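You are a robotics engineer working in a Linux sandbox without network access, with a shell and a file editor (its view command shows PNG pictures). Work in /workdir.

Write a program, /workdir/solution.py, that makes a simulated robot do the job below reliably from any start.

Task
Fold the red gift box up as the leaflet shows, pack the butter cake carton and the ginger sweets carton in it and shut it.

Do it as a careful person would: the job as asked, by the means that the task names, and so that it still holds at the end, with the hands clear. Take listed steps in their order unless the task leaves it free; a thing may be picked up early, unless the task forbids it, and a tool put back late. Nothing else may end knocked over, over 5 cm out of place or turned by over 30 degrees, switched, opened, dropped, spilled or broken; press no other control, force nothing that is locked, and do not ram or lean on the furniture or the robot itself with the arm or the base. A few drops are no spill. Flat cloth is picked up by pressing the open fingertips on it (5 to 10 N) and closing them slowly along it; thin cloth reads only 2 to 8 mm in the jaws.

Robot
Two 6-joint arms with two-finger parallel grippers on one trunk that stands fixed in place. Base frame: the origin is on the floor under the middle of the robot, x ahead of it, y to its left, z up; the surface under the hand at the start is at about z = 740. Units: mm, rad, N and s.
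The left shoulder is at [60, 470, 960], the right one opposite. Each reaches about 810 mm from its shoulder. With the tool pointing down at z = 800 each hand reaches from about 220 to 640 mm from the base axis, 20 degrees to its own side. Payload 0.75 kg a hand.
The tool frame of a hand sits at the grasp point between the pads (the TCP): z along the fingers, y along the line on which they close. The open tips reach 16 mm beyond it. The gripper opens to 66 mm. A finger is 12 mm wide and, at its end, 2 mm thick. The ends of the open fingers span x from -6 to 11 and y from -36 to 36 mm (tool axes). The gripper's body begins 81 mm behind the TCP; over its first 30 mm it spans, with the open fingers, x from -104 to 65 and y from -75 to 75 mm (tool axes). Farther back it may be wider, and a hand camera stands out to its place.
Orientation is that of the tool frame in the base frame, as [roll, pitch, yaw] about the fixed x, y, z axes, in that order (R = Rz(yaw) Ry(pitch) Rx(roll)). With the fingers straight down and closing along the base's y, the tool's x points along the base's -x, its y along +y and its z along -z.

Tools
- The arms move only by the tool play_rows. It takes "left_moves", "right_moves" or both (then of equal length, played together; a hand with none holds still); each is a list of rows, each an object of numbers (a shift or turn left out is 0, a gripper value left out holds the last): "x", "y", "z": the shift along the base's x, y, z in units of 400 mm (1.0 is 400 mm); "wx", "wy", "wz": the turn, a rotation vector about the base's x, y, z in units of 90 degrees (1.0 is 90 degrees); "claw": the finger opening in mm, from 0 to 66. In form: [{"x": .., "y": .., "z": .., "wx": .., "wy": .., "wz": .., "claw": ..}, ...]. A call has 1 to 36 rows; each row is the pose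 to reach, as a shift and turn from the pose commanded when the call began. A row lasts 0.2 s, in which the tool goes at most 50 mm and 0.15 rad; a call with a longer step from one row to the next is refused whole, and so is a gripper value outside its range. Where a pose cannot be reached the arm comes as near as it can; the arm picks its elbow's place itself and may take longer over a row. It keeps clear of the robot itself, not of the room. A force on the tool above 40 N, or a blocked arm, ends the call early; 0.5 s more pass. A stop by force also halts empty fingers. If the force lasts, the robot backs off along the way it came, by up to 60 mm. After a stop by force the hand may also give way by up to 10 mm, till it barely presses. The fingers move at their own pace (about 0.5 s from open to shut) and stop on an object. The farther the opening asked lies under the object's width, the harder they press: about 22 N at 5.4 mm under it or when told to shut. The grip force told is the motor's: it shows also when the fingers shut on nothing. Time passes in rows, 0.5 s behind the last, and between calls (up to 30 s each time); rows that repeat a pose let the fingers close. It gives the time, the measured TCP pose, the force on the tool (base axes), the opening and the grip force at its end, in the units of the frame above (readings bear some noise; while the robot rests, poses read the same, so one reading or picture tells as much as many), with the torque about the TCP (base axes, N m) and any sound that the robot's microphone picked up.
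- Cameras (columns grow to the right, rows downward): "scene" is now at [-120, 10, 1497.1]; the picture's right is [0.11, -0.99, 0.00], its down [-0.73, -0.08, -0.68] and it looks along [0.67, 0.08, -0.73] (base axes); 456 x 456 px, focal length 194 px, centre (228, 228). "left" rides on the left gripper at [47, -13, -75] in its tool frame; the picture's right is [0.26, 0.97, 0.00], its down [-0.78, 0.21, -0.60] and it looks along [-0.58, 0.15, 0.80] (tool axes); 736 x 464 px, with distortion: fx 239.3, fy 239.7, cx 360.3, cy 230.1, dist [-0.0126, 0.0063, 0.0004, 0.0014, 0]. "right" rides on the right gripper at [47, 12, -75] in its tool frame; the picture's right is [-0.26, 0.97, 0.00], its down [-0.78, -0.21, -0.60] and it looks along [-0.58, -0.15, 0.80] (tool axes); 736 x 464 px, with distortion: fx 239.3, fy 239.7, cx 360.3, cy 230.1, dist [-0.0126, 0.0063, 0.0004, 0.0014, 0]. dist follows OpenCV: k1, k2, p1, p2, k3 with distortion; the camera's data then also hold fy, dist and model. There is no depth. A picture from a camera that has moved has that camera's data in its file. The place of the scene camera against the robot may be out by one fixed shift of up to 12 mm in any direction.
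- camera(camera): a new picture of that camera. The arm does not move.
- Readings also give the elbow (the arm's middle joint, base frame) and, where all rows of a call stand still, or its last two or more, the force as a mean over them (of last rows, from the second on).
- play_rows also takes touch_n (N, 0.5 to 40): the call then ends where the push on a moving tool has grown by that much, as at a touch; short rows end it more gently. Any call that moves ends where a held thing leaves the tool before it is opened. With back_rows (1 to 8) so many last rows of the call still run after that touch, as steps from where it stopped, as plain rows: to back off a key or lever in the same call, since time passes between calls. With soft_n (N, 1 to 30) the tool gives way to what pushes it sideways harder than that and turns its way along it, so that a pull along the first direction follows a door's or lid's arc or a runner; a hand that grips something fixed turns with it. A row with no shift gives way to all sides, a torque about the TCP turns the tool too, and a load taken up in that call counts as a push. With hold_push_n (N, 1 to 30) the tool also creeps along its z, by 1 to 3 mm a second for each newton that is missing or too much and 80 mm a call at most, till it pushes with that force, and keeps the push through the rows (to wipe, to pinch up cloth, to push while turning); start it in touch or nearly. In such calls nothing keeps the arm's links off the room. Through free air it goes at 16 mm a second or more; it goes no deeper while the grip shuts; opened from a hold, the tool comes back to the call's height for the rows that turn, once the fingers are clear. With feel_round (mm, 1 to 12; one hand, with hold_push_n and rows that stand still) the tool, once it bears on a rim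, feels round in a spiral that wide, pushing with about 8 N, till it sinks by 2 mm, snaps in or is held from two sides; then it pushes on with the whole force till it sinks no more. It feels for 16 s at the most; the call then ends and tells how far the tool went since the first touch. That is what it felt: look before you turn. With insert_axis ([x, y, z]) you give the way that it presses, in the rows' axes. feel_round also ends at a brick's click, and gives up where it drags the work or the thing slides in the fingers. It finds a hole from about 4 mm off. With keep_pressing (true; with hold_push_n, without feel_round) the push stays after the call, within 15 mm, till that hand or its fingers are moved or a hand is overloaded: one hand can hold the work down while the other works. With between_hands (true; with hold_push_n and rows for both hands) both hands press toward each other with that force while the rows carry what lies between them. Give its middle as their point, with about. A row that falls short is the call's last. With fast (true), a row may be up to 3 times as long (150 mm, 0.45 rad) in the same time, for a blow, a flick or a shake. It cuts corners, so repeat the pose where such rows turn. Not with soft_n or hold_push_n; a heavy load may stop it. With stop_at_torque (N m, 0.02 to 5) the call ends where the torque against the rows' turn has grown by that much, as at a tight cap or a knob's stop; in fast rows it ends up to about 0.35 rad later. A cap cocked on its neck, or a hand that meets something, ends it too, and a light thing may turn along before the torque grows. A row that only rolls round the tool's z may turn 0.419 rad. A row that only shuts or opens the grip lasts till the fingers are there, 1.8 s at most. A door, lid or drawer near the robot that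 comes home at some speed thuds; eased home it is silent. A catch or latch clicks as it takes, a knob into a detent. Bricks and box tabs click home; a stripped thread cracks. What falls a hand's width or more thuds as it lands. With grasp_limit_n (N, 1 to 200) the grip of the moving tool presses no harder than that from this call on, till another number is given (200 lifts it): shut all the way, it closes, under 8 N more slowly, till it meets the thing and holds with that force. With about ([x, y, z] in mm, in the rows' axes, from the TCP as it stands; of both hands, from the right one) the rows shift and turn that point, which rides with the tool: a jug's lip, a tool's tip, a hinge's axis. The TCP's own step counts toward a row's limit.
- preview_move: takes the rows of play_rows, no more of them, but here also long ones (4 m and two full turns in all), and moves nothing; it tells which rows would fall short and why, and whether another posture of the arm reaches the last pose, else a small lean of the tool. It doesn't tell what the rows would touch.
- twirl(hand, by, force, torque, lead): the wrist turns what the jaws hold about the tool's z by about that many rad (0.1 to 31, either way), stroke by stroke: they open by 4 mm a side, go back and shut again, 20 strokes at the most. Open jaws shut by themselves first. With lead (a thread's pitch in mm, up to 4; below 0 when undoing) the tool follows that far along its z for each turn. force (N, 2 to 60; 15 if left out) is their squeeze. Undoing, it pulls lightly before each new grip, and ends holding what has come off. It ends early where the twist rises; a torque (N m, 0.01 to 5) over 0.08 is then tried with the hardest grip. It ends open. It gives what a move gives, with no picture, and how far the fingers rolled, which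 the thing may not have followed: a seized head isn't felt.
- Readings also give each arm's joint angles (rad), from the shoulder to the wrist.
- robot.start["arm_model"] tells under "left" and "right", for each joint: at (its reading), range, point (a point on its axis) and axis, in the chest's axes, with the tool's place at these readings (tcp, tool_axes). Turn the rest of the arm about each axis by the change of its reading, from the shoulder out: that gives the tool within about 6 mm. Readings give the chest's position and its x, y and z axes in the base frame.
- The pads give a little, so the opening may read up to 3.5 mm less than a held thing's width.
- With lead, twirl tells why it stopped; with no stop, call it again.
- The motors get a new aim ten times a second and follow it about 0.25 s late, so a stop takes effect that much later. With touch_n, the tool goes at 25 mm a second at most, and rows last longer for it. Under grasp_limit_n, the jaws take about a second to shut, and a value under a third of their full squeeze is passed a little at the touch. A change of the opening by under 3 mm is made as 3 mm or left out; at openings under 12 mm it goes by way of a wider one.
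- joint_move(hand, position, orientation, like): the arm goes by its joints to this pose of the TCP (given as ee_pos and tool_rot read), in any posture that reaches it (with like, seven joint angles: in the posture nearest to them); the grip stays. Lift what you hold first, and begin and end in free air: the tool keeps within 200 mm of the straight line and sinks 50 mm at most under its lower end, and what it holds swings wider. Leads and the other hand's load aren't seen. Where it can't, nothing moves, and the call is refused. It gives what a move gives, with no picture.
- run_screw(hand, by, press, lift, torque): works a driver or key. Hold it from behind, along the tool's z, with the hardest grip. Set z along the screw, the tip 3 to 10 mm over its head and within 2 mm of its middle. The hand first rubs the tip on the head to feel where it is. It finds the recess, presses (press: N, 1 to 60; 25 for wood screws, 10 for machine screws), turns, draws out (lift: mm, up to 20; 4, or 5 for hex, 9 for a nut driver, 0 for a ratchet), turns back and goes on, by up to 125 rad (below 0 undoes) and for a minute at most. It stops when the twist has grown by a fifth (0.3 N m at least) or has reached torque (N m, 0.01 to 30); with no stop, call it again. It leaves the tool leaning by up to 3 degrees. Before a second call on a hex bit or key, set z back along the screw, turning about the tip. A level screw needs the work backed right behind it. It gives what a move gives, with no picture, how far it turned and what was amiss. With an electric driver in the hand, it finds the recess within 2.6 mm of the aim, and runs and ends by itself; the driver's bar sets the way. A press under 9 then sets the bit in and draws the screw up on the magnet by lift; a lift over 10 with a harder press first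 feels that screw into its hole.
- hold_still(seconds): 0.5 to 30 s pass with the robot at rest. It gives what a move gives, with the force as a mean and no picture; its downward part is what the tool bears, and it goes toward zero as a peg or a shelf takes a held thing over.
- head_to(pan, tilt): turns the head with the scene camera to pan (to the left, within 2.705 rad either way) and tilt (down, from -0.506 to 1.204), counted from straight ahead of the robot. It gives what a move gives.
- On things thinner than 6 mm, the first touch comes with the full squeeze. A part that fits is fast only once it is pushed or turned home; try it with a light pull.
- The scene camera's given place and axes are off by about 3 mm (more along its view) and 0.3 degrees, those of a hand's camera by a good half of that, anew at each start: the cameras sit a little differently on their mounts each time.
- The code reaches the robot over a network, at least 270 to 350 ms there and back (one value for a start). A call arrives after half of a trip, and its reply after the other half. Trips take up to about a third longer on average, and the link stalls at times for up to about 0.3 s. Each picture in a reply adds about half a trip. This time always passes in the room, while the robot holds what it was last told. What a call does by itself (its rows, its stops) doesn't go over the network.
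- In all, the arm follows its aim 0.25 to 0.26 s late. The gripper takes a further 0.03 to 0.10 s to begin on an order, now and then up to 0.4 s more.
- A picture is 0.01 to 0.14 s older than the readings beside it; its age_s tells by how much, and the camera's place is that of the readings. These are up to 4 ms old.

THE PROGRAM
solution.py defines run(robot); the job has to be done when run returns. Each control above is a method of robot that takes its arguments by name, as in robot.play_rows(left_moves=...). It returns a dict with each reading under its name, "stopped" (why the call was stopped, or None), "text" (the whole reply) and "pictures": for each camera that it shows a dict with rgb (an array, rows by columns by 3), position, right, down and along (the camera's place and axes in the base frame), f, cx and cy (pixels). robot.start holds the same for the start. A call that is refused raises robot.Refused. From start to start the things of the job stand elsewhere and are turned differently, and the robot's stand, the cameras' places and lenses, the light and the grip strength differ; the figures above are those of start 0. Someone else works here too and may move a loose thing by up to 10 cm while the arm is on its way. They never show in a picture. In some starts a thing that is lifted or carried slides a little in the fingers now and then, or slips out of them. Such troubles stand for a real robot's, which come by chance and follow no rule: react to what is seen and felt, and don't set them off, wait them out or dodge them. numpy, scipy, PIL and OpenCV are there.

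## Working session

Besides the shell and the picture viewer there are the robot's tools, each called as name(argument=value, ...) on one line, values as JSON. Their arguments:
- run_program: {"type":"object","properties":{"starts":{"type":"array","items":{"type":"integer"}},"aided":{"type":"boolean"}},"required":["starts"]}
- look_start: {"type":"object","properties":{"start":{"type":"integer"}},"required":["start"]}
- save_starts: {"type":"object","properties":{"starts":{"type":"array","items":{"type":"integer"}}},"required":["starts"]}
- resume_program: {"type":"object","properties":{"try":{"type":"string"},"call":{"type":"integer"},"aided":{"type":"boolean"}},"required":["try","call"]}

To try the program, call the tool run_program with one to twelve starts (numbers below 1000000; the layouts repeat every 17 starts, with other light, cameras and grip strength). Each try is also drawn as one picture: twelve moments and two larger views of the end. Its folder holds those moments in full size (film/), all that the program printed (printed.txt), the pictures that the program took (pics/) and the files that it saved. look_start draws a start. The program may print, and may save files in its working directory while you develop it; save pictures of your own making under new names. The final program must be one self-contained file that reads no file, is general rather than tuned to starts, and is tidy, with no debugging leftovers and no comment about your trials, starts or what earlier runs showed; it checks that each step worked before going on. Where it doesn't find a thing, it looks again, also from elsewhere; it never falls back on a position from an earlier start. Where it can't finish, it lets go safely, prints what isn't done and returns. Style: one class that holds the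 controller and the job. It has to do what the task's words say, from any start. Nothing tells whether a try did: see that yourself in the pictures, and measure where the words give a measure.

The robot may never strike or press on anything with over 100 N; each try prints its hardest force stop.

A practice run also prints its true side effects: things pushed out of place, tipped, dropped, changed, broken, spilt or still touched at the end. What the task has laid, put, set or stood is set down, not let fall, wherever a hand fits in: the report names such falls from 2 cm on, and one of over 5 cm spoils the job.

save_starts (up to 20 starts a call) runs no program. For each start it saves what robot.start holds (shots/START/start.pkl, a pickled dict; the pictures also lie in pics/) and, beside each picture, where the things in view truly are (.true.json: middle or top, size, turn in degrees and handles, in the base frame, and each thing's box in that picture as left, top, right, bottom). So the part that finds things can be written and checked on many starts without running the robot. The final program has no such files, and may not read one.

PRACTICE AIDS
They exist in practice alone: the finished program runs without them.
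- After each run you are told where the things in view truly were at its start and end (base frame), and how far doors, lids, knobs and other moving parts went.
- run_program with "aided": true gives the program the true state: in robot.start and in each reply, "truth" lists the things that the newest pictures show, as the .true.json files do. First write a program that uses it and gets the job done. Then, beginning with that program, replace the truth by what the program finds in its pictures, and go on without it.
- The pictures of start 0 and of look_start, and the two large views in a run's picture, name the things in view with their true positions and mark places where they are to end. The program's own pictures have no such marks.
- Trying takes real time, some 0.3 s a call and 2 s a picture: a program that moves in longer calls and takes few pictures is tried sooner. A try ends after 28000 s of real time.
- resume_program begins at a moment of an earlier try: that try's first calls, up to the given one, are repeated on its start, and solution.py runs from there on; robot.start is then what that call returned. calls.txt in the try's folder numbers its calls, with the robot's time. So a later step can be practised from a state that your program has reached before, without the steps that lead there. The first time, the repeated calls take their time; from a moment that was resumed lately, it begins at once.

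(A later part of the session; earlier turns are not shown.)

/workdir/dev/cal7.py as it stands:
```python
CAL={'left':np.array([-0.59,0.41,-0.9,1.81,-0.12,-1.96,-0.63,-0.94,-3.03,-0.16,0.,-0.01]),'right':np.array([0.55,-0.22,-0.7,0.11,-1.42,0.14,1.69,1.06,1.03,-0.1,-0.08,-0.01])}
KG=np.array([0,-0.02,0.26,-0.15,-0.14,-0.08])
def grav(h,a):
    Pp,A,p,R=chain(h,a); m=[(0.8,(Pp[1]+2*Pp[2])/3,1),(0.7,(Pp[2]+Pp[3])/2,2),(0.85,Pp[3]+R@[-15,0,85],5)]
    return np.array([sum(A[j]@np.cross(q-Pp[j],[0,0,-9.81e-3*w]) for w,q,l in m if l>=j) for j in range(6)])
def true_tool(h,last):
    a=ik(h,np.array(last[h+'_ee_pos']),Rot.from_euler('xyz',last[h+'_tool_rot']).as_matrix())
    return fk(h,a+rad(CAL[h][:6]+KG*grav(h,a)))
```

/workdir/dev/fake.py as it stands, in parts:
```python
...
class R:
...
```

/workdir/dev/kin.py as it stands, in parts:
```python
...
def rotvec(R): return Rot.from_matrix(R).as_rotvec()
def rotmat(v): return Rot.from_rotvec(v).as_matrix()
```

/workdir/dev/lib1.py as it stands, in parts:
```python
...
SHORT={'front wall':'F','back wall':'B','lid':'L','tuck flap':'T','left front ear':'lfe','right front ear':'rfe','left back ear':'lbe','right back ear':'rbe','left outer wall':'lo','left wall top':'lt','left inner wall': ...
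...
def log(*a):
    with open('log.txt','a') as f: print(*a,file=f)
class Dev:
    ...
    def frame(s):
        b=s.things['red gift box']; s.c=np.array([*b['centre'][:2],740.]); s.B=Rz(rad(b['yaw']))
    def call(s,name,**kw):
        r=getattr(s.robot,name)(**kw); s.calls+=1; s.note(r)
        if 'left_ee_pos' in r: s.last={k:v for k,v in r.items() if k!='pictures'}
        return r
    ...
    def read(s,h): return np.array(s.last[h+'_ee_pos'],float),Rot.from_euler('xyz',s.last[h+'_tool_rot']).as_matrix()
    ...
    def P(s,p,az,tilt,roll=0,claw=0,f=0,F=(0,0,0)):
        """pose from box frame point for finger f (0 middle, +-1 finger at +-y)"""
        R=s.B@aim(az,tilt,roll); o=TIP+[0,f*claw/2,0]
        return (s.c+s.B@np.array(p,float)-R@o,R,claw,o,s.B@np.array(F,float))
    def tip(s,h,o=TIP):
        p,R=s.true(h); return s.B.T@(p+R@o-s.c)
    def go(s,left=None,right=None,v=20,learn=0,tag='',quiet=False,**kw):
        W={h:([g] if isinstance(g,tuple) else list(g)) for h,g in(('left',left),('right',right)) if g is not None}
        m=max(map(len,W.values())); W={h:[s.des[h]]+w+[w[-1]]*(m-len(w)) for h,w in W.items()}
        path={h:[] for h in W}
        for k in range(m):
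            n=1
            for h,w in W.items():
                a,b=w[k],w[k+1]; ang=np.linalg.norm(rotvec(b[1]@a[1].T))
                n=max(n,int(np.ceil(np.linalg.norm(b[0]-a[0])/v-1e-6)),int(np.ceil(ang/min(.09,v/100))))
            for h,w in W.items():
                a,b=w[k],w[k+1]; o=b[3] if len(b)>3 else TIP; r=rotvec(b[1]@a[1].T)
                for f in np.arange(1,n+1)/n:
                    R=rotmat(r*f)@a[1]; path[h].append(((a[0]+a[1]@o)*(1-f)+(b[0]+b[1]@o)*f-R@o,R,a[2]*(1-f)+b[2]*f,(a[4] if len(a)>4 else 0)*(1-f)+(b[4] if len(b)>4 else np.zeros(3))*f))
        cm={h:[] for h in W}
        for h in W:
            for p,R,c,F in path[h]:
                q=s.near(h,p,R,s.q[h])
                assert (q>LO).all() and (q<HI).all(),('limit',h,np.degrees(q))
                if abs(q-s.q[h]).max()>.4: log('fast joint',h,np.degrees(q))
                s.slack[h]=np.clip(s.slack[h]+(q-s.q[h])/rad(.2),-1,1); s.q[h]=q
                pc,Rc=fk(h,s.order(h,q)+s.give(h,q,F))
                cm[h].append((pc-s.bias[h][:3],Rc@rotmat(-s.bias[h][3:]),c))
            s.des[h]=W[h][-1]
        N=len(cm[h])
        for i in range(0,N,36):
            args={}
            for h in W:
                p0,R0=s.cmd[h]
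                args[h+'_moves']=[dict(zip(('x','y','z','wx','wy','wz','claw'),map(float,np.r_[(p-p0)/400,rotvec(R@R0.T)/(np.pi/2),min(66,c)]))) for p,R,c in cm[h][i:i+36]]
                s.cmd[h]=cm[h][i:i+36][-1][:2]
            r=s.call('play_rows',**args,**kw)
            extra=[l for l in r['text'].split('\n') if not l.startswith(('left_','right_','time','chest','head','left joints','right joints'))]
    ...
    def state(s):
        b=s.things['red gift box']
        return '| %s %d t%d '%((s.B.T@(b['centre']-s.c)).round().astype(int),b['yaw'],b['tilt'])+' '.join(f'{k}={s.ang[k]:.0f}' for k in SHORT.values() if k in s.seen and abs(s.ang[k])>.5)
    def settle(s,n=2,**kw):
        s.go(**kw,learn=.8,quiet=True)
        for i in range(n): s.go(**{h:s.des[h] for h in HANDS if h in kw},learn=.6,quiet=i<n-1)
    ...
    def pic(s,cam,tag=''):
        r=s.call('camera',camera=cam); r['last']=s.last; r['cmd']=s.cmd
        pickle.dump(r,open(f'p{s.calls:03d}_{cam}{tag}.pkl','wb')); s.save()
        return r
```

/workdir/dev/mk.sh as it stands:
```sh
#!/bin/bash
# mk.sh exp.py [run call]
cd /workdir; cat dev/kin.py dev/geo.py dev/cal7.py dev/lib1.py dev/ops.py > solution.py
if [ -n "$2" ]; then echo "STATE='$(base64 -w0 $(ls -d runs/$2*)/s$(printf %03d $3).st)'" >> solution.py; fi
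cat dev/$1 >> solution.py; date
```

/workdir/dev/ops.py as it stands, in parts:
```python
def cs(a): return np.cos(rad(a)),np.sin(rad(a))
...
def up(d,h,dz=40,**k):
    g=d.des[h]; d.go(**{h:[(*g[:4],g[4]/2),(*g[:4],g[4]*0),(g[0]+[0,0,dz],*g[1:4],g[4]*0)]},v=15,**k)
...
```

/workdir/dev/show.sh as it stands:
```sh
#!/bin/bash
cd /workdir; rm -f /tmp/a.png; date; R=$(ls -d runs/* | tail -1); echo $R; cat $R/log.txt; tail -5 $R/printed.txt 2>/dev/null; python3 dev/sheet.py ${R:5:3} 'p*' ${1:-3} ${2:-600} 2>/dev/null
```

resume_program(try="032_start7", call=111, aided=true)

```text
start 7: the program ran to its end; ended at 253 s after 11 calls; force stops 0; side effects: month box is still touched; month box right side is still touched; month box left side is still touched; month box left inner is still touched; month box lid is still touched; picture: runs/033_start7/film.png
truly, at the start (base frame, mm): red gift box middle [339.0, 1.0, 741.0], turned -92.0 degrees; butter cake carton middle [371.0, 411.0, 750.0], turned -48.0 degrees; red gift box inside top [343.0, 1.0, 743.0], turned -92.0 degrees; ginger sweets carton middle [403.0, -257.0, 749.0], turned -180.0 degrees; red gift box right outer wall middle [334.0, -124.0, 741.0], turned to -0.0 degrees (shut 90.0, open 0.0); red gift box right wall top middle [333.0, -158.0, 741.0], turned to 0.0 degrees (shut 90.0, open 0.0); red gift box right back ear middle [421.0, -117.0, 741.0], turned to 0.0 degrees (shut 90.0, open 0.0); red gift box right front ear middle [248.0, -110.0, 741.0], turned to -0.0 degrees (shut 90.0, open 0.0); red gift box right inner wall middle [331.0, -193.0, 741.0], turned to 0.0 degrees (shut 90.0, open 0.0); red gift box back wall middle [427.0, -2.0, 741.0], turned to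 -0.0 degrees (shut 90.0, open 0.0); red gift box front wall middle [251.0, 5.0, 741.0], turned to 0.0 degrees (shut 90.0, open 0.0); red gift box left outer wall middle [344.0, 126.0, 741.0], turned to -0.0 degrees (shut 90.0, open 0.0); red gift box left wall top middle [345.0, 161.0, 741.0], turned to 0.0 degrees (shut 90.0, open 0.0); red gift box left inner wall middle [346.0, 195.0, 741.0], turned to 0.0 degrees (shut 90.0, open 0.0); red gift box left front ear middle [257.0, 120.0, 741.0], turned to -0.0 degrees (shut 90.0, open 0.0); red gift box right lid wing middle [510.0, -111.0, 741.0], turned to 0.0 degrees (shut 90.0, open 0.0)
truly, at the end (base frame, mm): red gift box middle [392.0, 37.0, 741.0], turned -99.0 degrees; butter cake carton middle [371.0, 411.0, 750.0], turned -48.0 degrees; red gift box inside top [396.0, 36.0, 743.0], turned -99.0 degrees; ginger sweets carton middle [403.0, -257.0, 749.0], turned -180.0 degrees; red gift box left inner wall middle [406.0, 122.0, 777.0], turned to 122.4 degrees (shut 90.0, open 0.0); red gift box left outer wall middle [407.0, 129.0, 773.0], turned to 90.5 degrees (shut 90.0, open 0.0); red gift box left wall top middle [406.0, 126.0, 807.0], turned to 55.2 degrees (shut 90.0, open 0.0); red gift box left front ear middle [370.0, 131.0, 775.0], turned to 90.0 degrees (shut 90.0, open 0.0); red gift box left back ear middle [443.0, 120.0, 775.0], turned to 90.0 degrees (shut 90.0, open 0.0); red gift box right outer wall middle [373.0, -87.0, 741.0], turned to -0.0 degrees (shut 90.0, open 0.0); red gift box right back ear middle [441.0, -86.0, 770.0], turned to -13.4 degrees (shut 90.0, open 0.0); red gift box right wall top middle [368.0, -121.0, 742.0], turned to 0.2 degrees (shut 90.0, open 0.0);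 red gift box right front ear middle [310.0, -66.0, 771.0], turned to -10.3 degrees (shut 90.0, open 0.0); red gift box back wall middle [454.0, 27.0, 773.0], turned to 80.3 degrees (shut 90.0, open 0.0); red gift box front wall middle [332.0, 46.0, 772.0], turned to 81.1 degrees (shut 90.0, open 0.0); red gift box right inner wall middle [362.0, -155.0, 742.0], turned to -0.0 degrees (shut 90.0, open 0.0)
truly, parts that move: red gift box right outer wall turns from 90 (shut) to 0 (open) degrees: -0 at the start, -0 to -0 on the way, -0 at the end; red gift box right wall top turns from 90 (shut) to 0 (open) degrees: 0 at the start, 0 to 0.2 on the way, 0.2 at the end; red gift box right back ear turns from 90 (shut) to 0 (open) degrees: 0 at the start, -13.5 to 0 on the way, -13.4 at the end; red gift box right front ear turns from 90 (shut) to 0 (open) degrees: -0 at the start, -10.3 to -0 on the way, -10.3 at the end; red gift box right inner wall turns from 90 (shut) to 0 (open) degrees: 0 at the start, 0 to 0 on the way, -0 at the end; red gift box back wall turns from 90 (shut) to 0 (open) degrees: -0 at the start, -0 to 80.3 on the way, 80.3 at the end; red gift box front wall turns from 90 (shut) to 0 (open) degrees: 0 at the start, 0 to 81.1 on the way, 81.1 at the end; red gift box left outer wall turns from 90 (shut) to 0 (open) degrees: -0 at the start, -0 to 90.6 on the way, 90.5 at the end
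```

```bash
cd /workdir && dev/show.sh 3 500
```

```text
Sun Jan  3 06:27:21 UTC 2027
runs/033_start7
114 B L [-156.3   87.2   69.7] e [-0.3 -1.5 -5.9] F [ 3 17 -7] | [1 4 1] -99 t0 F=81 B=80 rfe=-10 lbe=86 rbe=-13 lo=21 lt=8 li=33 lw=-6
116 80 L [-69.6  -2.1  81.5] e [ 0.6 -2.1 -0.4] F [-5 -9  4] | [1 4 1] -99 t0 F=81 B=80 lfe=90 rfe=-10 lbe=89 rbe=-13 lo=87 lt=16 li=58 lw=-6
117 90 L [-56.8   1.4  65.9] e [-0.5  1.4  0.4] F [ -7 -11   5] | [1 4 1] -99 t0 F=81 B=80 lfe=92 rfe=-10 lbe=92 rbe=-13 lo=91 lt=22 li=79 lw=-6
118 140 L [-63.9   1.8  39.4] e [-1.4  1.8 -0.9] F [ -6 -11   3] | [1 4 1] -99 t0 F=81 B=80 lfe=90 rfe=-10 lbe=89 rbe=-13 lo=89 lt=21 li=122
119 160 L [-70.6   1.4  33.7] e [1.7 1.4 3.7] F [ -5 -10   9] | [1 4 1] -99 t0 F=81 B=80 lfe=90 rfe=-10 lbe=90 rbe=-13 lo=90 lt=27 li=127
120 180 L [-80.2   1.6  28.6] e [4.9 1.6 4.9] F [ -6 -10   7] | [1 4 1] -99 t0 F=81 B=80 lfe=90 rfe=-10 lbe=90 rbe=-13 lo=90 lt=46 li=123
121 pinch L [-88.5   2.2  27.3] e [1.5 2.2 5.3] F [-11 -11  12] | [1 4 1] -99 t0 F=81 B=80 lfe=90 rfe=-10 lbe=90 rbe=-13 lo=90 lt=54 li=123
```

```bash
cd /workdir && cat > dev/e21.py <<'E'
def run(robot):
    d=Dev(robot); P=d.P; h='left'; go=lambda w,**kw:d.go(**{h:w},**kw)
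    G=lambda z,c,N=0:P([-89,0,z],0,0,-90,c,F=(0,0,-N))
    w=lambda:log(d.last['left_gripper_width'],d.last['left_gripper_force'])
    w()
    go([G(22,8)]*3,tag='light',grasp_limit_n=8); w()
    go([G(20,8,4),G(18,8,8)],tag='down'); w()
    go([G(14,8,10)],tag='down'); w()
    go([G(12,4,12)],tag='down',grasp_limit_n=200); w()
    go([G(20,8),G(20,30),G(20,30)],tag='open')
    go([G(100,50),P([-20,-30,110],0,20,-90,66)],tag='up');d.pic('left');d.pic('scene')
E
dev/mk.sh e21.py 033 122 && python3 dev/fake.py 2>&1 | tail -3
```

```text
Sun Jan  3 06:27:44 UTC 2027
ok []
```

resume_program(try="033_start7", call=122, aided=true)

```text
start 7: the program ran to its end; ended at 265 s after 8 calls; force stops 0; side effects: month box is still touched; month box right side is still touched; picture: runs/034_start7/film.png
truly, at the start (base frame, mm): red gift box middle [339.0, 1.0, 741.0], turned -92.0 degrees; butter cake carton middle [371.0, 411.0, 750.0], turned -48.0 degrees; red gift box inside top [343.0, 1.0, 743.0], turned -92.0 degrees; ginger sweets carton middle [403.0, -257.0, 749.0], turned -180.0 degrees; red gift box right outer wall middle [334.0, -124.0, 741.0], turned to -0.0 degrees (shut 90.0, open 0.0); red gift box right wall top middle [333.0, -158.0, 741.0], turned to 0.0 degrees (shut 90.0, open 0.0); red gift box right back ear middle [421.0, -117.0, 741.0], turned to 0.0 degrees (shut 90.0, open 0.0); red gift box right front ear middle [248.0, -110.0, 741.0], turned to -0.0 degrees (shut 90.0, open 0.0); red gift box right inner wall middle [331.0, -193.0, 741.0], turned to 0.0 degrees (shut 90.0, open 0.0); red gift box back wall middle [427.0, -2.0, 741.0], turned to -0.0 degrees (shut 90.0, open 0.0); red gift box front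 wall middle [251.0, 5.0, 741.0], turned to 0.0 degrees (shut 90.0, open 0.0); red gift box left outer wall middle [344.0, 126.0, 741.0], turned to -0.0 degrees (shut 90.0, open 0.0); red gift box left wall top middle [345.0, 161.0, 741.0], turned to 0.0 degrees (shut 90.0, open 0.0); red gift box left inner wall middle [346.0, 195.0, 741.0], turned to 0.0 degrees (shut 90.0, open 0.0); red gift box left front ear middle [257.0, 120.0, 741.0], turned to -0.0 degrees (shut 90.0, open 0.0); red gift box right lid wing middle [510.0, -111.0, 741.0], turned to 0.0 degrees (shut 90.0, open 0.0)
truly, at the end (base frame, mm): red gift box middle [392.0, 37.0, 741.0], turned -99.0 degrees; butter cake carton middle [371.0, 411.0, 750.0], turned -48.0 degrees; red gift box inside top [396.0, 36.0, 743.0], turned -99.0 degrees; ginger sweets carton middle [403.0, -257.0, 749.0], turned -180.0 degrees; red gift box right outer wall middle [373.0, -87.0, 741.0], turned to -0.0 degrees (shut 90.0, open 0.0); red gift box right back ear middle [441.0, -86.0, 770.0], turned to -13.4 degrees (shut 90.0, open 0.0); red gift box right wall top middle [368.0, -121.0, 742.0], turned to 0.2 degrees (shut 90.0, open 0.0); red gift box right front ear middle [310.0, -66.0, 771.0], turned to -10.3 degrees (shut 90.0, open 0.0); red gift box front wall middle [332.0, 46.0, 772.0], turned to 81.1 degrees (shut 90.0, open 0.0); red gift box back wall middle [453.0, 27.0, 773.0], turned to 80.6 degrees (shut 90.0, open 0.0); red gift box left inner wall middle [409.0, 140.0, 811.0], turned to 70.8 degrees (shut 90.0, open 0.0); red gift box left front ear middle [371.0, 133.0, 775.0], turned to 87.3 degrees (shut 90.0, open 0.0); red gift box right inner wall middle [362.0, -155.0, 742.0], turned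 to -0.0 degrees (shut 90.0, open 0.0); red gift box lid middle [483.0, 23.0, 853.0], turned to -16.9 degrees (shut 90.0, open 0.0); red gift box right lid wing middle [466.0, -81.0, 853.0], turned to 0.1 degrees (shut 90.0, open 0.0); red gift box left back ear middle [443.0, 122.0, 775.0], turned to 85.7 degrees (shut 90.0, open 0.0)
truly, parts that move: red gift box right outer wall turns from 90 (shut) to 0 (open) degrees: -0 at the start, -0 to -0 on the way, -0 at the end; red gift box right wall top turns from 90 (shut) to 0 (open) degrees: 0 at the start, 0 to 0.2 on the way, 0.2 at the end; red gift box right back ear turns from 90 (shut) to 0 (open) degrees: 0 at the start, -13.5 to 0 on the way, -13.4 at the end; red gift box right front ear turns from 90 (shut) to 0 (open) degrees: -0 at the start, -10.3 to -0 on the way, -10.3 at the end; red gift box right inner wall turns from 90 (shut) to 0 (open) degrees: 0 at the start, 0 to 0 on the way, -0 at the end; red gift box back wall turns from 90 (shut) to 0 (open) degrees: -0 at the start, -0 to 81.1 on the way, 80.6 at the end; red gift box front wall turns from 90 (shut) to 0 (open) degrees: 0 at the start, 0 to 81.3 on the way, 81.1 at the end; red gift box left outer wall turns from 90 (shut) to 0 (open) degrees: -0 at the start, -0 to 90.6 on the way, 89.9 at the end
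```

```bash
cd /workdir && dev/show.sh 2 736
```

```text
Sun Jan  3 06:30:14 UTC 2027
runs/034_start7
10.2 16.2
123 light L [-89.4   2.2  27. ] e [-0.4  2.2  5. ] F [-8 -7 11] | [1 4 1] -99 t0 F=81 B=81 lfe=90 rfe=-10 lbe=90 rbe=-13 lo=90 lt=58 li=121
8.5 14.2
124 down L [-89.5   0.4  14.4] e [-0.5  0.4 -3.6] F [-5 -5 11] | [1 4 1] -99 t0 F=81 B=81 lfe=90 rfe=-10 lbe=90 rbe=-13 lo=90 lt=59 li=120
9.7 4.8
125 down L [-89.6   0.3   9.1] e [-0.6  0.3 -4.9] F [ 2  2 11] | [1 4 1] -99 t0 F=81 B=81 lfe=90 rfe=-10 lbe=90 rbe=-13 lo=90 lt=60 li=120
9.7 5.6
126 down L [-89.4   0.2   8.3] e [-0.4  0.2 -3.7] F [-4 -4 16] | [1 4 1] -99 t0 F=81 B=81 lfe=90 rfe=-10 lbe=90 rbe=-13 lo=90 lt=60 li=119
8.8 12.2
127 open L [-88.5  -1.6  16.6] e [ 0.5 -1.6 -3.4] F [ 0  1 -9] | [1 4 1] -99 t0 F=81 B=81 lfe=90 rfe=-10 lbe=90 rbe=-13 lo=90 lt=50 li=116
128 up L [-20.7 -30.5 106.2] e [-0.7 -0.5 -3.8] F [ 9 11 -2] | [1 4 1] -99 t0 F=81 B=81 L=-17 lfe=87 rfe=-10 lbe=86 rbe=-13 li=71
```

View /tmp/a.png

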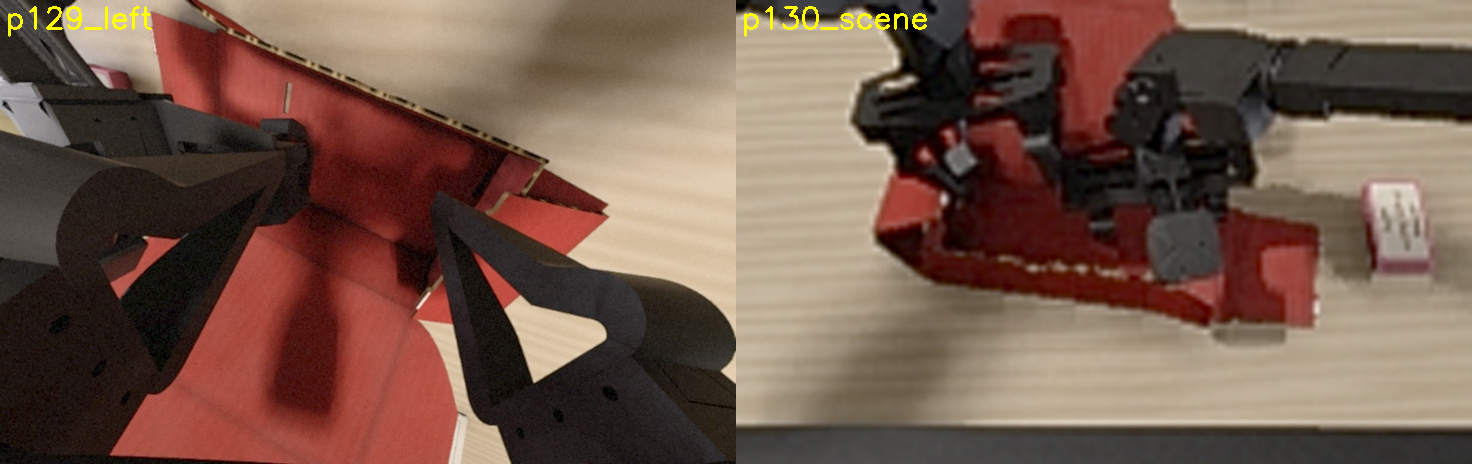

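```bash
cd /workdir && cat > dev/e21.py <<'E'
def run(robot):
    d=Dev(robot); P=d.P; h='left'; go=lambda w,**kw:d.go(**{h:w},**kw)
    G=lambda z,c,N=0:P([-89,0,z],0,0,-90,c,F=(0,0,-N))
    w=lambda:log(d.last['left_gripper_width'],d.last['left_gripper_force'])
    go([G(26,0)]*3,tag='full'); w()
    for N in(8,14,20,26):
        go([G(24,0,N)]*2,tag=N); w()
        if d.tip(h)[2]<12: break
    z=d.tip(h)[2]
    go([G(z,0,5),G(z,8),G(z,30),G(z,30)],tag='open')
    go([G(z,50),G(z,50)],tag='open')
E
dev/mk.sh e21.py 033 122 && python3 dev/fake.py 2>&1 | tail -3
```

```text
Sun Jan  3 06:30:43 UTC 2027
ok []
```

resume_program(try="033_start7", call=122, aided=true)

```text
start 7: the program crashed; ended at 260 s after 6 calls; force stops 0; side effects: month box is still touched; month box right side is still touched; month box left side is still touched; month box left inner is still touched; month box lid is still touched; picture: runs/035_start7/film.png
truly, at the start (base frame, mm): red gift box middle [339.0, 1.0, 741.0], turned -92.0 degrees; butter cake carton middle [371.0, 411.0, 750.0], turned -48.0 degrees; red gift box inside top [343.0, 1.0, 743.0], turned -92.0 degrees; ginger sweets carton middle [403.0, -257.0, 749.0], turned -180.0 degrees; red gift box right outer wall middle [334.0, -124.0, 741.0], turned to -0.0 degrees (shut 90.0, open 0.0); red gift box right wall top middle [333.0, -158.0, 741.0], turned to 0.0 degrees (shut 90.0, open 0.0); red gift box right back ear middle [421.0, -117.0, 741.0], turned to 0.0 degrees (shut 90.0, open 0.0); red gift box right front ear middle [248.0, -110.0, 741.0], turned to -0.0 degrees (shut 90.0, open 0.0); red gift box right inner wall middle [331.0, -193.0, 741.0], turned to 0.0 degrees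 (shut 90.0, open 0.0); red gift box back wall middle [427.0, -2.0, 741.0], turned to -0.0 degrees (shut 90.0, open 0.0); red gift box front wall middle [251.0, 5.0, 741.0], turned to 0.0 degrees (shut 90.0, open 0.0); red gift box left outer wall middle [344.0, 126.0, 741.0], turned to -0.0 degrees (shut 90.0, open 0.0); red gift box left wall top middle [345.0, 161.0, 741.0], turned to 0.0 degrees (shut 90.0, open 0.0); red gift box left inner wall middle [346.0, 195.0, 741.0], turned to 0.0 degrees (shut 90.0, open 0.0); red gift box left front ear middle [257.0, 120.0, 741.0], turned to -0.0 degrees (shut 90.0, open 0.0); red gift box right lid wing middle [510.0, -111.0, 741.0], turned to 0.0 degrees (shut 90.0, open 0.0)
truly, at the end (base frame, mm): red gift box middle [392.0, 37.0, 741.0], turned -99.0 degrees; butter cake carton middle [371.0, 411.0, 750.0], turned -48.0 degrees; red gift box inside top [396.0, 36.0, 743.0], turned -99.0 degrees; ginger sweets carton middle [403.0, -257.0, 749.0], turned -180.0 degrees; red gift box left inner wall middle [406.0, 123.0, 777.0], turned to 119.2 degrees (shut 90.0, open 0.0); red gift box left outer wall middle [407.0, 129.0, 773.0], turned to 90.4 degrees (shut 90.0, open 0.0); red gift box left wall top middle [406.0, 126.0, 806.0], turned to 60.4 degrees (shut 90.0, open 0.0); red gift box left front ear middle [371.0, 131.0, 775.0], turned to 90.0 degrees (shut 90.0, open 0.0); red gift box right outer wall middle [373.0, -87.0, 741.0], turned to -0.0 degrees (shut 90.0, open 0.0); red gift box right back ear middle [441.0, -86.0, 770.0], turned to -13.4 degrees (shut 90.0, open 0.0); red gift box right wall top middle [368.0, -121.0, 742.0], turned to 0.2 degrees (shut 90.0, open 0.0); red gift box right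 front ear middle [310.0, -66.0, 771.0], turned to -10.3 degrees (shut 90.0, open 0.0); red gift box back wall middle [453.0, 27.0, 773.0], turned to 81.2 degrees (shut 90.0, open 0.0); red gift box front wall middle [332.0, 46.0, 772.0], turned to 81.3 degrees (shut 90.0, open 0.0); red gift box right inner wall middle [362.0, -155.0, 742.0], turned to -0.0 degrees (shut 90.0, open 0.0); red gift box left lid wing middle [499.0, 127.0, 853.0], turned to -5.7 degrees (shut 90.0, open 0.0)
truly, parts that move: red gift box right outer wall turns from 90 (shut) to 0 (open) degrees: -0 at the start, -0 to -0 on the way, -0 at the end; red gift box right wall top turns from 90 (shut) to 0 (open) degrees: 0 at the start, 0 to 0.2 on the way, 0.2 at the end; red gift box right back ear turns from 90 (shut) to 0 (open) degrees: 0 at the start, -13.4 to 0 on the way, -13.4 at the end; red gift box right front ear turns from 90 (shut) to 0 (open) degrees: -0 at the start, -10.3 to -0 on the way, -10.3 at the end; red gift box right inner wall turns from 90 (shut) to 0 (open) degrees: 0 at the start, 0 to 0 on the way, -0 at the end; red gift box back wall turns from 90 (shut) to 0 (open) degrees: -0 at the start, -0 to 81.2 on the way, 81.2 at the end; red gift box front wall turns from 90 (shut) to 0 (open) degrees: 0 at the start, 0 to 81.3 on the way, 81.3 at the end; red gift box left outer wall turns from 90 (shut) to 0 (open) degrees: -0 at the start, -0 to 90.5 on the way, 90.4 at the end
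Traceback (most recent call last):
  File "solution.py", line 251, in run
    go([G(z,0,5),G(z,8),G(z,30),G(z,30)],tag='open')
    ~~^^^^^^^^^^^^^^^^^^^^^^^^^^^^^^^^^^^^^^^^^^^^^^
  File "solution.py", line 243, in <lambda>
    d=Dev(robot); P=d.P; h='left'; go=lambda w,**kw:d.go(**{h:w},**kw)
                                                    ~~~~^^^^^^^^^^^^^^
  File "solution.py", line 197, in go
    r=s.call('play_rows',**args,**kw)
  File "solution.py", line 144, in call
    r=getattr(s.robot,name)(**kw); s.calls+=1; s.note(r)
Refused: row 1 steps farther than a row can; nothing moved
```

```bash
cd /workdir && dev/show.sh 2 736
```

```text
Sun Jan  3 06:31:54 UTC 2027
runs/035_start7
123 full L [-89.4   2.2  27.1] e [-0.4  2.2  1.1] F [-3  0 -5] | [1 4 1] -99 t0 F=81 B=81 lfe=90 rfe=-10 rbe=-13 lo=90 lt=58 li=122 lw=-6
8.4 21.0
124 8 L [-89.3   2.1  27. ] e [-0.3  2.1  3. ] F [-8 -7 12] | [1 4 1] -99 t0 F=81 B=81 lfe=90 rfe=-10 rbe=-13 lo=90 lt=58 li=121 lw=-6
8.3 20.8
125 14 L [-89.3   2.3  26.9] e [-0.3  2.3  2.9] F [ 1  3 24] | [1 4 1] -99 t0 F=81 B=81 lfe=90 rfe=-10 rbe=-13 lo=90 lt=59 li=120 lw=-6
8.3 21.3
126 20 L [-89.2   2.3  26.8] e [-0.2  2.3  2.8] F [ 0  3 28] | [1 4 1] -99 t0 F=81 B=81 lfe=90 rfe=-10 rbe=-13 lo=90 lt=60 li=120 lw=-6
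8.4 21.2
127 26 L [-89.3   2.4  26.6] e [-0.3  2.4  2.6] F [-2 -1 32] | [1 4 1] -99 t0 F=81 B=81 lfe=90 rfe=-10 rbe=-13 lo=90 lt=60 li=119 lw=-6
8.4 21.0
           ~~~~~~~~~~~~^^
Refused: row 1 steps farther than a row can; nothing moved
```

```bash
cd /workdir && cat > dev/e22.py <<'E'
def run(robot):
    d=Dev(robot); P=d.P; h='left'; go=lambda w,**kw:d.go(**{h:w},**kw); d.frame()
    U=lambda x,z,t,N=0,c=None:P([x,0,z],0,t,-90,(x+95.5)/cs(t)[0] if c is None else c,-1,F=(0,0,-N))
    w=lambda:log(d.last['left_gripper_width'],d.last['left_gripper_force'])
    go([U(-79,75,42,5)],v=5,tag='near')
    go([U(-77,66,32,8)],v=4,tag='a')
    go([U(-77,56,18,9)],v=4,tag='b')
    go([U(-78,48,10,9)],v=4,tag='c')
    go([U(-81,38,4,7)],v=4,tag='d')
    go([U(-86,25,0,6)],v=4,tag='e'); w()
    G=lambda z,c,N=0:P([-90,0,z],0,0,-90,c,F=(0,0,-N))
    go([G(23,0,8)]*3,tag='full'); w()
    go([G(23,8),G(23,30),G(23,30)],tag='open')
E
dev/mk.sh e22.py 033 116 && python3 dev/fake.py 2>&1 | tail -3
```

```text
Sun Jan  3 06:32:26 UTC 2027
ok []
```

resume_program(try="033_start7", call=116, aided=true)

```text
start 7: the program ran to its end; ended at 247 s after 2 calls; force stops 0; side effects: month box is still touched; month box right side is still touched; month box left side is still touched; month box left inner is still touched; picture: runs/036_start7/film.png
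truly, at the start (base frame, mm): red gift box middle [339.0, 1.0, 741.0], turned -92.0 degrees; butter cake carton middle [371.0, 411.0, 750.0], turned -48.0 degrees; red gift box inside top [343.0, 1.0, 743.0], turned -92.0 degrees; ginger sweets carton middle [403.0, -257.0, 749.0], turned -180.0 degrees; red gift box right outer wall middle [334.0, -124.0, 741.0], turned to -0.0 degrees (shut 90.0, open 0.0); red gift box right wall top middle [333.0, -158.0, 741.0], turned to 0.0 degrees (shut 90.0, open 0.0); red gift box right back ear middle [421.0, -117.0, 741.0], turned to 0.0 degrees (shut 90.0, open 0.0); red gift box right front ear middle [248.0, -110.0, 741.0], turned to -0.0 degrees (shut 90.0, open 0.0); red gift box right inner wall middle [331.0, -193.0, 741.0], turned to 0.0 degrees (shut 90.0, open 0.0); red gift box back wall middle [427.0, -2.0, 741.0], turned to -0.0 degrees (shut 90.0, open 0.0); red gift box front wall middle [251.0, 5.0, 741.0], turned to 0.0 degrees (shut 90.0, open 0.0); red gift box left outer wall middle [344.0, 126.0, 741.0], turned to -0.0 degrees (shut 90.0, open 0.0); red gift box left wall top middle [345.0, 161.0, 741.0], turned to 0.0 degrees (shut 90.0, open 0.0); red gift box left inner wall middle [346.0, 195.0, 741.0], turned to 0.0 degrees (shut 90.0, open 0.0); red gift box left front ear middle [257.0, 120.0, 741.0], turned to -0.0 degrees (shut 90.0, open 0.0); red gift box right lid wing middle [510.0, -111.0, 741.0], turned to 0.0 degrees (shut 90.0, open 0.0)
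truly, at the end (base frame, mm): red gift box middle [392.0, 37.0, 741.0], turned -99.0 degrees; butter cake carton middle [371.0, 411.0, 750.0], turned -48.0 degrees; red gift box inside top [396.0, 36.0, 743.0], turned -99.0 degrees; ginger sweets carton middle [403.0, -257.0, 749.0], turned -180.0 degrees; red gift box left wall top middle [407.0, 127.0, 808.0], turned to 20.7 degrees (shut 90.0, open 0.0); red gift box left inner wall middle [402.0, 96.0, 804.0], turned to 81.0 degrees (shut 90.0, open 0.0); red gift box left outer wall middle [407.0, 129.0, 773.0], turned to 90.8 degrees (shut 90.0, open 0.0); red gift box right outer wall middle [373.0, -87.0, 741.0], turned to -0.0 degrees (shut 90.0, open 0.0); red gift box left front ear middle [370.0, 130.0, 775.0], turned to 93.2 degrees (shut 90.0, open 0.0); red gift box left back ear middle [443.0, 119.0, 776.0], turned to 92.7 degrees (shut 90.0, open 0.0); red gift box right back ear middle [442.0, -86.0, 770.0], turned to -13.4 degrees (shut 90.0, open 0.0); red gift box right wall top middle [368.0, -121.0, 742.0], turned to 0.2 degrees (shut 90.0, open 0.0); red gift box right front ear middle [310.0, -66.0, 771.0], turned to -10.3 degrees (shut 90.0, open 0.0); red gift box back wall middle [454.0, 27.0, 773.0], turned to 79.4 degrees (shut 90.0, open 0.0); red gift box left lid wing middle [499.0, 127.0, 854.0], turned to -5.7 degrees (shut 90.0, open 0.0); red gift box front wall middle [332.0, 46.0, 772.0], turned to 80.9 degrees (shut 90.0, open 0.0)
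truly, parts that move: red gift box right outer wall turns from 90 (shut) to 0 (open) degrees: -0 at the start, -0 to -0 on the way, -0 at the end; red gift box right wall top turns from 90 (shut) to 0 (open) degrees: 0 at the start, 0 to 0.2 on the way, 0.2 at the end; red gift box right back ear turns from 90 (shut) to 0 (open) degrees: 0 at the start, -13.5 to 0 on the way, -13.4 at the end; red gift box right front ear turns from 90 (shut) to 0 (open) degrees: -0 at the start, -10.3 to -0 on the way, -10.3 at the end; red gift box right inner wall turns from 90 (shut) to 0 (open) degrees: 0 at the start, 0 to 0 on the way, -0 at the end; red gift box back wall turns from 90 (shut) to 0 (open) degrees: -0 at the start, -0 to 80.3 on the way, 79.4 at the end; red gift box front wall turns from 90 (shut) to 0 (open) degrees: 0 at the start, 0 to 81.1 on the way, 80.9 at the end; red gift box left outer wall turns from 90 (shut) to 0 (open) degrees: -0 at the start, -0 to 90.8 on the way, 90.8 at the end
```

```bash
cd /workdir && dev/show.sh 2 736
```

```text
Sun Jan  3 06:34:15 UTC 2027
runs/036_start7
117 near L [-78.2  -3.8  70.7] e [ 0.8 -3.8 -4.3] F [ -3 -12   8] | [0 0 1] -99 t0 F=81 B=80 lfe=91 rfe=-10 lbe=91 rbe=-13 lo=90 lt=20 li=77 lw=-6
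!! ['stopped in row 1 (left hand): the held thing left the tool; the commanded pose is now the measured one']
```

```bash
cd /workdir && python3 - <<'E'
s=open('/workdir/dev/lib1.py').read()
a=s.index("        N=len(cm[h])"); b=s.index("        out=[]\n        for h in W:")
s=s[:a]+'''        stops=0
        while cm[h]:
            prev={k:s.cmd[k] for k in W}; rows={k:[] for k in W}
            for i in range(len(cm[h])):
                n=max(int(max(np.linalg.norm(cm[k][i][0]-prev[k][0])/48,np.linalg.norm(rotvec(cm[k][i][1]@prev[k][1].T))/.145))+1 for k in W)
                for k in W:
                    a,b=prev[k],cm[k][i]; prev[k]=b
                    rows[k]+=[(a[0]+(b[0]-a[0])*f,rotmat(rotvec(b[1]@a[1].T)*f)@a[1],b[2]) for f in np.arange(1,n+1)/n]
            args={}
            for k in W:
                p0,R0=s.cmd[k]
                args[k+'_moves']=[dict(zip(('x','y','z','wx','wy','wz','claw'),map(float,np.r_[(p-p0)/400,rotvec(R@R0.T)/(np.pi/2),min(66,c)]))) for p,R,c in rows[k][:36]]
                s.cmd[k]=rows[k][:36][-1][:2]
            r=s.call('play_rows',**args,**kw); done=36
            extra=[l for l in r['text'].split('\\n') if not l.startswith(('left_','right_','time','chest','head','left joints','right joints','stops so far'))]
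            if extra: log('!!',[e[:110] for e in extra])
            if r['stopped'] and 'left the tool' in r['text'] and stops<6:
                import re; stops+=1; done=int(re.search(r'row (\\d+)',r['text'])[1])-1
                for k in W: s.cmd[k]=s.read(k)
                log(r['stopped'],s.last['right_contact_force'],s.last['left_contact_force'])
            elif r['stopped'] or 'out of reach' in r['text']: raise SystemExit
            cm={k:rows[k][done:] for k in W}
'''+s[b:]
s=s.replace("for k in SHORT.values() if k in s.seen and abs(s.ang[k])>.5)","for k in s.changed())")
s=s.replace("    def settle(","""    def changed(s):
        old=s.__dict__.setdefault('told',{}); c=[k for k in SHORT.values() if k in s.seen and abs(s.ang[k]-old.get(k,0))>.7]
        old.update({k:s.ang[k] for k in c}); return c
    def settle(""")
open('/workdir/dev/lib1.py','w').write(s)
E
dev/mk.sh e22.py 033 116 && python3 dev/fake.py 2>&1 | tail -3
```

```text
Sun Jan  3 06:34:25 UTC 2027
ok []
```

resume_program(try="033_start7", call=116, aided=true)

```text
start 7: the program ran to its end; ended at 259 s after 9 calls; force stops 0; side effects: month box left inner is still touched; picture: runs/037_start7/film.png
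truly, at the start (base frame, mm): red gift box middle [339.0, 1.0, 741.0], turned -92.0 degrees; butter cake carton middle [371.0, 411.0, 750.0], turned -48.0 degrees; red gift box inside top [343.0, 1.0, 743.0], turned -92.0 degrees; ginger sweets carton middle [403.0, -257.0, 749.0], turned -180.0 degrees; red gift box right outer wall middle [334.0, -124.0, 741.0], turned to -0.0 degrees (shut 90.0, open 0.0); red gift box right wall top middle [333.0, -158.0, 741.0], turned to 0.0 degrees (shut 90.0, open 0.0); red gift box right back ear middle [421.0, -117.0, 741.0], turned to 0.0 degrees (shut 90.0, open 0.0); red gift box right front ear middle [248.0, -110.0, 741.0], turned to -0.0 degrees (shut 90.0, open 0.0); red gift box right inner wall middle [331.0, -193.0, 741.0], turned to 0.0 degrees (shut 90.0, open 0.0); red gift box back wall middle [427.0, -2.0, 741.0], turned to -0.0 degrees (shut 90.0, open 0.0); red gift box front wall middle [251.0, 5.0, 741.0], turned to 0.0 degrees (shut 90.0, open 0.0); red gift box left outer wall middle [344.0, 126.0, 741.0], turned to -0.0 degrees (shut 90.0, open 0.0); red gift box left wall top middle [345.0, 161.0, 741.0], turned to 0.0 degrees (shut 90.0, open 0.0); red gift box left inner wall middle [346.0, 195.0, 741.0], turned to 0.0 degrees (shut 90.0, open 0.0); red gift box left front ear middle [257.0, 120.0, 741.0], turned to -0.0 degrees (shut 90.0, open 0.0); red gift box right lid wing middle [510.0, -111.0, 741.0], turned to 0.0 degrees (shut 90.0, open 0.0)
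truly, at the end (base frame, mm): red gift box middle [396.0, 43.0, 741.0], turned -101.0 degrees; butter cake carton middle [371.0, 411.0, 750.0], turned -48.0 degrees; red gift box inside top [399.0, 42.0, 743.0], turned -101.0 degrees; ginger sweets carton middle [403.0, -257.0, 749.0], turned -180.0 degrees; red gift box left inner wall middle [409.0, 116.0, 783.0], turned to 110.3 degrees (shut 90.0, open 0.0); red gift box left outer wall middle [413.0, 135.0, 773.0], turned to 88.9 degrees (shut 90.0, open 0.0); red gift box left wall top middle [413.0, 133.0, 807.0], turned to 40.7 degrees (shut 90.0, open 0.0); red gift box left back ear middle [449.0, 125.0, 775.0], turned to 89.3 degrees (shut 90.0, open 0.0); red gift box left front ear middle [377.0, 138.0, 775.0], turned to 89.5 degrees (shut 90.0, open 0.0); red gift box right outer wall middle [372.0, -80.0, 741.0], turned to -0.0 degrees (shut 90.0, open 0.0); red gift box right back ear middle [441.0, -82.0, 770.0], turned to -13.4 degrees (shut 90.0, open 0.0); red gift box right wall top middle [366.0, -114.0, 742.0], turned to 0.2 degrees (shut 90.0, open 0.0); red gift box right front ear middle [310.0, -57.0, 771.0], turned to -10.3 degrees (shut 90.0, open 0.0); red gift box back wall middle [456.0, 31.0, 773.0], turned to 80.2 degrees (shut 90.0, open 0.0); red gift box front wall middle [335.0, 54.0, 772.0], turned to 81.0 degrees (shut 90.0, open 0.0); red gift box right inner wall middle [359.0, -148.0, 742.0], turned to -0.0 degrees (shut 90.0, open 0.0)
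truly, parts that move: red gift box right outer wall turns from 90 (shut) to 0 (open) degrees: -0 at the start, -0 to -0 on the way, -0 at the end; red gift box right wall top turns from 90 (shut) to 0 (open) degrees: 0 at the start, 0 to 0.2 on the way, 0.2 at the end; red gift box right back ear turns from 90 (shut) to 0 (open) degrees: 0 at the start, -13.4 to 0 on the way, -13.4 at the end; red gift box right front ear turns from 90 (shut) to 0 (open) degrees: -0 at the start, -10.3 to -0 on the way, -10.3 at the end; red gift box right inner wall turns from 90 (shut) to 0 (open) degrees: 0 at the start, 0 to 0 on the way, -0 at the end; red gift box back wall turns from 90 (shut) to 0 (open) degrees: -0 at the start, -0 to 80.3 on the way, 80.2 at the end; red gift box front wall turns from 90 (shut) to 0 (open) degrees: 0 at the start, 0 to 81 on the way, 81 at the end; red gift box left outer wall turns from 90 (shut) to 0 (open) degrees: -0 at the start, -0 to 90.8 on the way, 88.9 at the end
```

```bash
cd /workdir && dev/show.sh 2 736
```

```text
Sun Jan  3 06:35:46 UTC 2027
runs/037_start7
117 near L [-78.2  -3.8  70.7] e [ 0.8 -3.8 -4.3] F [ -3 -12   8] | [0 0 1] -99 t0 F=81 B=80 lfe=91 rfe=-10 lbe=91 rbe=-13 lo=90 lt=20 li=77 lw=-6
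!! ['stopped in row 1 (left hand): the held thing left the tool; the commanded pose is now the measured one']
stopped in row 1 (left hand): the held thing left the tool; the commanded pose is now the measured one [-2.7, -4.1, 2.9] [-0.5, 0.6, 3.8]
119 a L [-76.    0.5  68.7] e [1.  0.5 2.7] F [-2 -4  0] | [1 1 1] -99 t0 lfe=92 lbe=92 li=84
120 b L [-76.9   0.3  56.2] e [0.1 0.3 0.2] F [-4 -9  5] | [1 2 1] -99 t0 lfe=89 lbe=89 lo=89 lt=19 li=122
121 c L [-76.   -0.6  48.2] e [ 2.  -0.6  0.2] F [ -5 -10   6] | [1 2 1] -99 t0 lo=90 lt=20 li=129
122 d L [-78.6   0.   44.7] e [2.4 0.  6.7] F [ -9 -14  12] | [0 2 1] -100 t0 lfe=90 lt=33 li=126
123 e L [-82.7   2.9  38.6] e [ 3.3  2.9 13.6] F [-6 -9 17] | [1 3 1] -100 t0 lt=49 li=123
11.8 9.5
124 full L [-88.4   3.5  35.6] e [ 1.6  3.5 12.6] F [-11 -15  19] | [1 3 1] -100 t0 B=80 lbe=90 lt=55
8.6 19.5
125 open L [-87.7   3.7  31.4] e [2.3 3.7 8.4] F [-5 -8  5] | [-7  3  1] -101 t0 lbe=89 lo=89 lt=41 li=110
```

```bash
cd /workdir && python3 - <<'E'
s=open('/workdir/dev/lib1.py').read()
s=s.replace("W={h:([g] if isinstance(g,tuple) else list(g)) for h,g in(('left',left),('right',right)) if g is not None}","told=[h for h,g in(('left',left),('right',right)) if g is not None]\n        W={h:([s.des[h]] if g is None else [g] if isinstance(g,tuple) else list(g)) for h,g in(('left',left),('right',right))}")
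s=s.replace("        out=[]\n        for h in W:","        out=[]\n        for h in told:").replace("                log(r['stopped'],s.last['right_contact_force'],s.last['left_contact_force'])\n","")
open('/workdir/dev/lib1.py','w').write(s)
E
cat > dev/e23.py <<'E'
def run(robot):
    d=Dev(robot); P=d.P; d.frame()
    U=lambda x,z,t,N=0:P([x,12,z],0,t,-90,(x+95.5)/cs(t)[0],-1,F=(0,0,-N))
    I=lambda x,z,N=0:P([x,-18,z],180,38,-180,F=(-N,0,0))
    d.go(left=[U(-66,70,55,2),U(-69,60,58,3)],v=5,tag='hook')
    up(d,'right',70,quiet=True)
    d.go(right=[I(0,85),I(-48,60)],v=20,quiet=True)
    d.go(right=[I(-50,47,1),I(-60,34,3),I(-73,26,5)],v=6,tag='in')
    d.go(left=U(-78,67,67,4),right=I(-80,23,6),v=6,tag='flat')
    d.pic('scene')
    for N in(12,18,25): d.go(left=[U(-78,63,67,N)]*2,right=I(-83,22,6),v=6,tag=N)
    d.go(right=[I(-85,22,12)]*2,tag='hard')
    d.go(right=[I(-83,22),I(-65,25)],v=8,tag='off')
    d.go(left=[U(-78,65,67,5),U(-78,75,67)],v=8,tag='off')
E
dev/mk.sh e23.py 033 116 && python3 dev/fake.py 2>&1 | tail -5
```

```text
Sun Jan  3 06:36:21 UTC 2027
    ~~~~^^^^^^^^^^^^^^^^^^^^^^^^^^^^^^^^^^^^^^^^^^^
  File "/workdir/solution.py", line 185, in go
    assert (q>LO).all() and (q<HI).all(),('limit',h,np.degrees(q))
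           ^^^^^^^^^^^^^^^^^^^^^^^^^^^^^
AssertionError: ('limit', 'right', array([  54.7,   36.4,   83.1,    4.4,   38.3, -175.6]))
```

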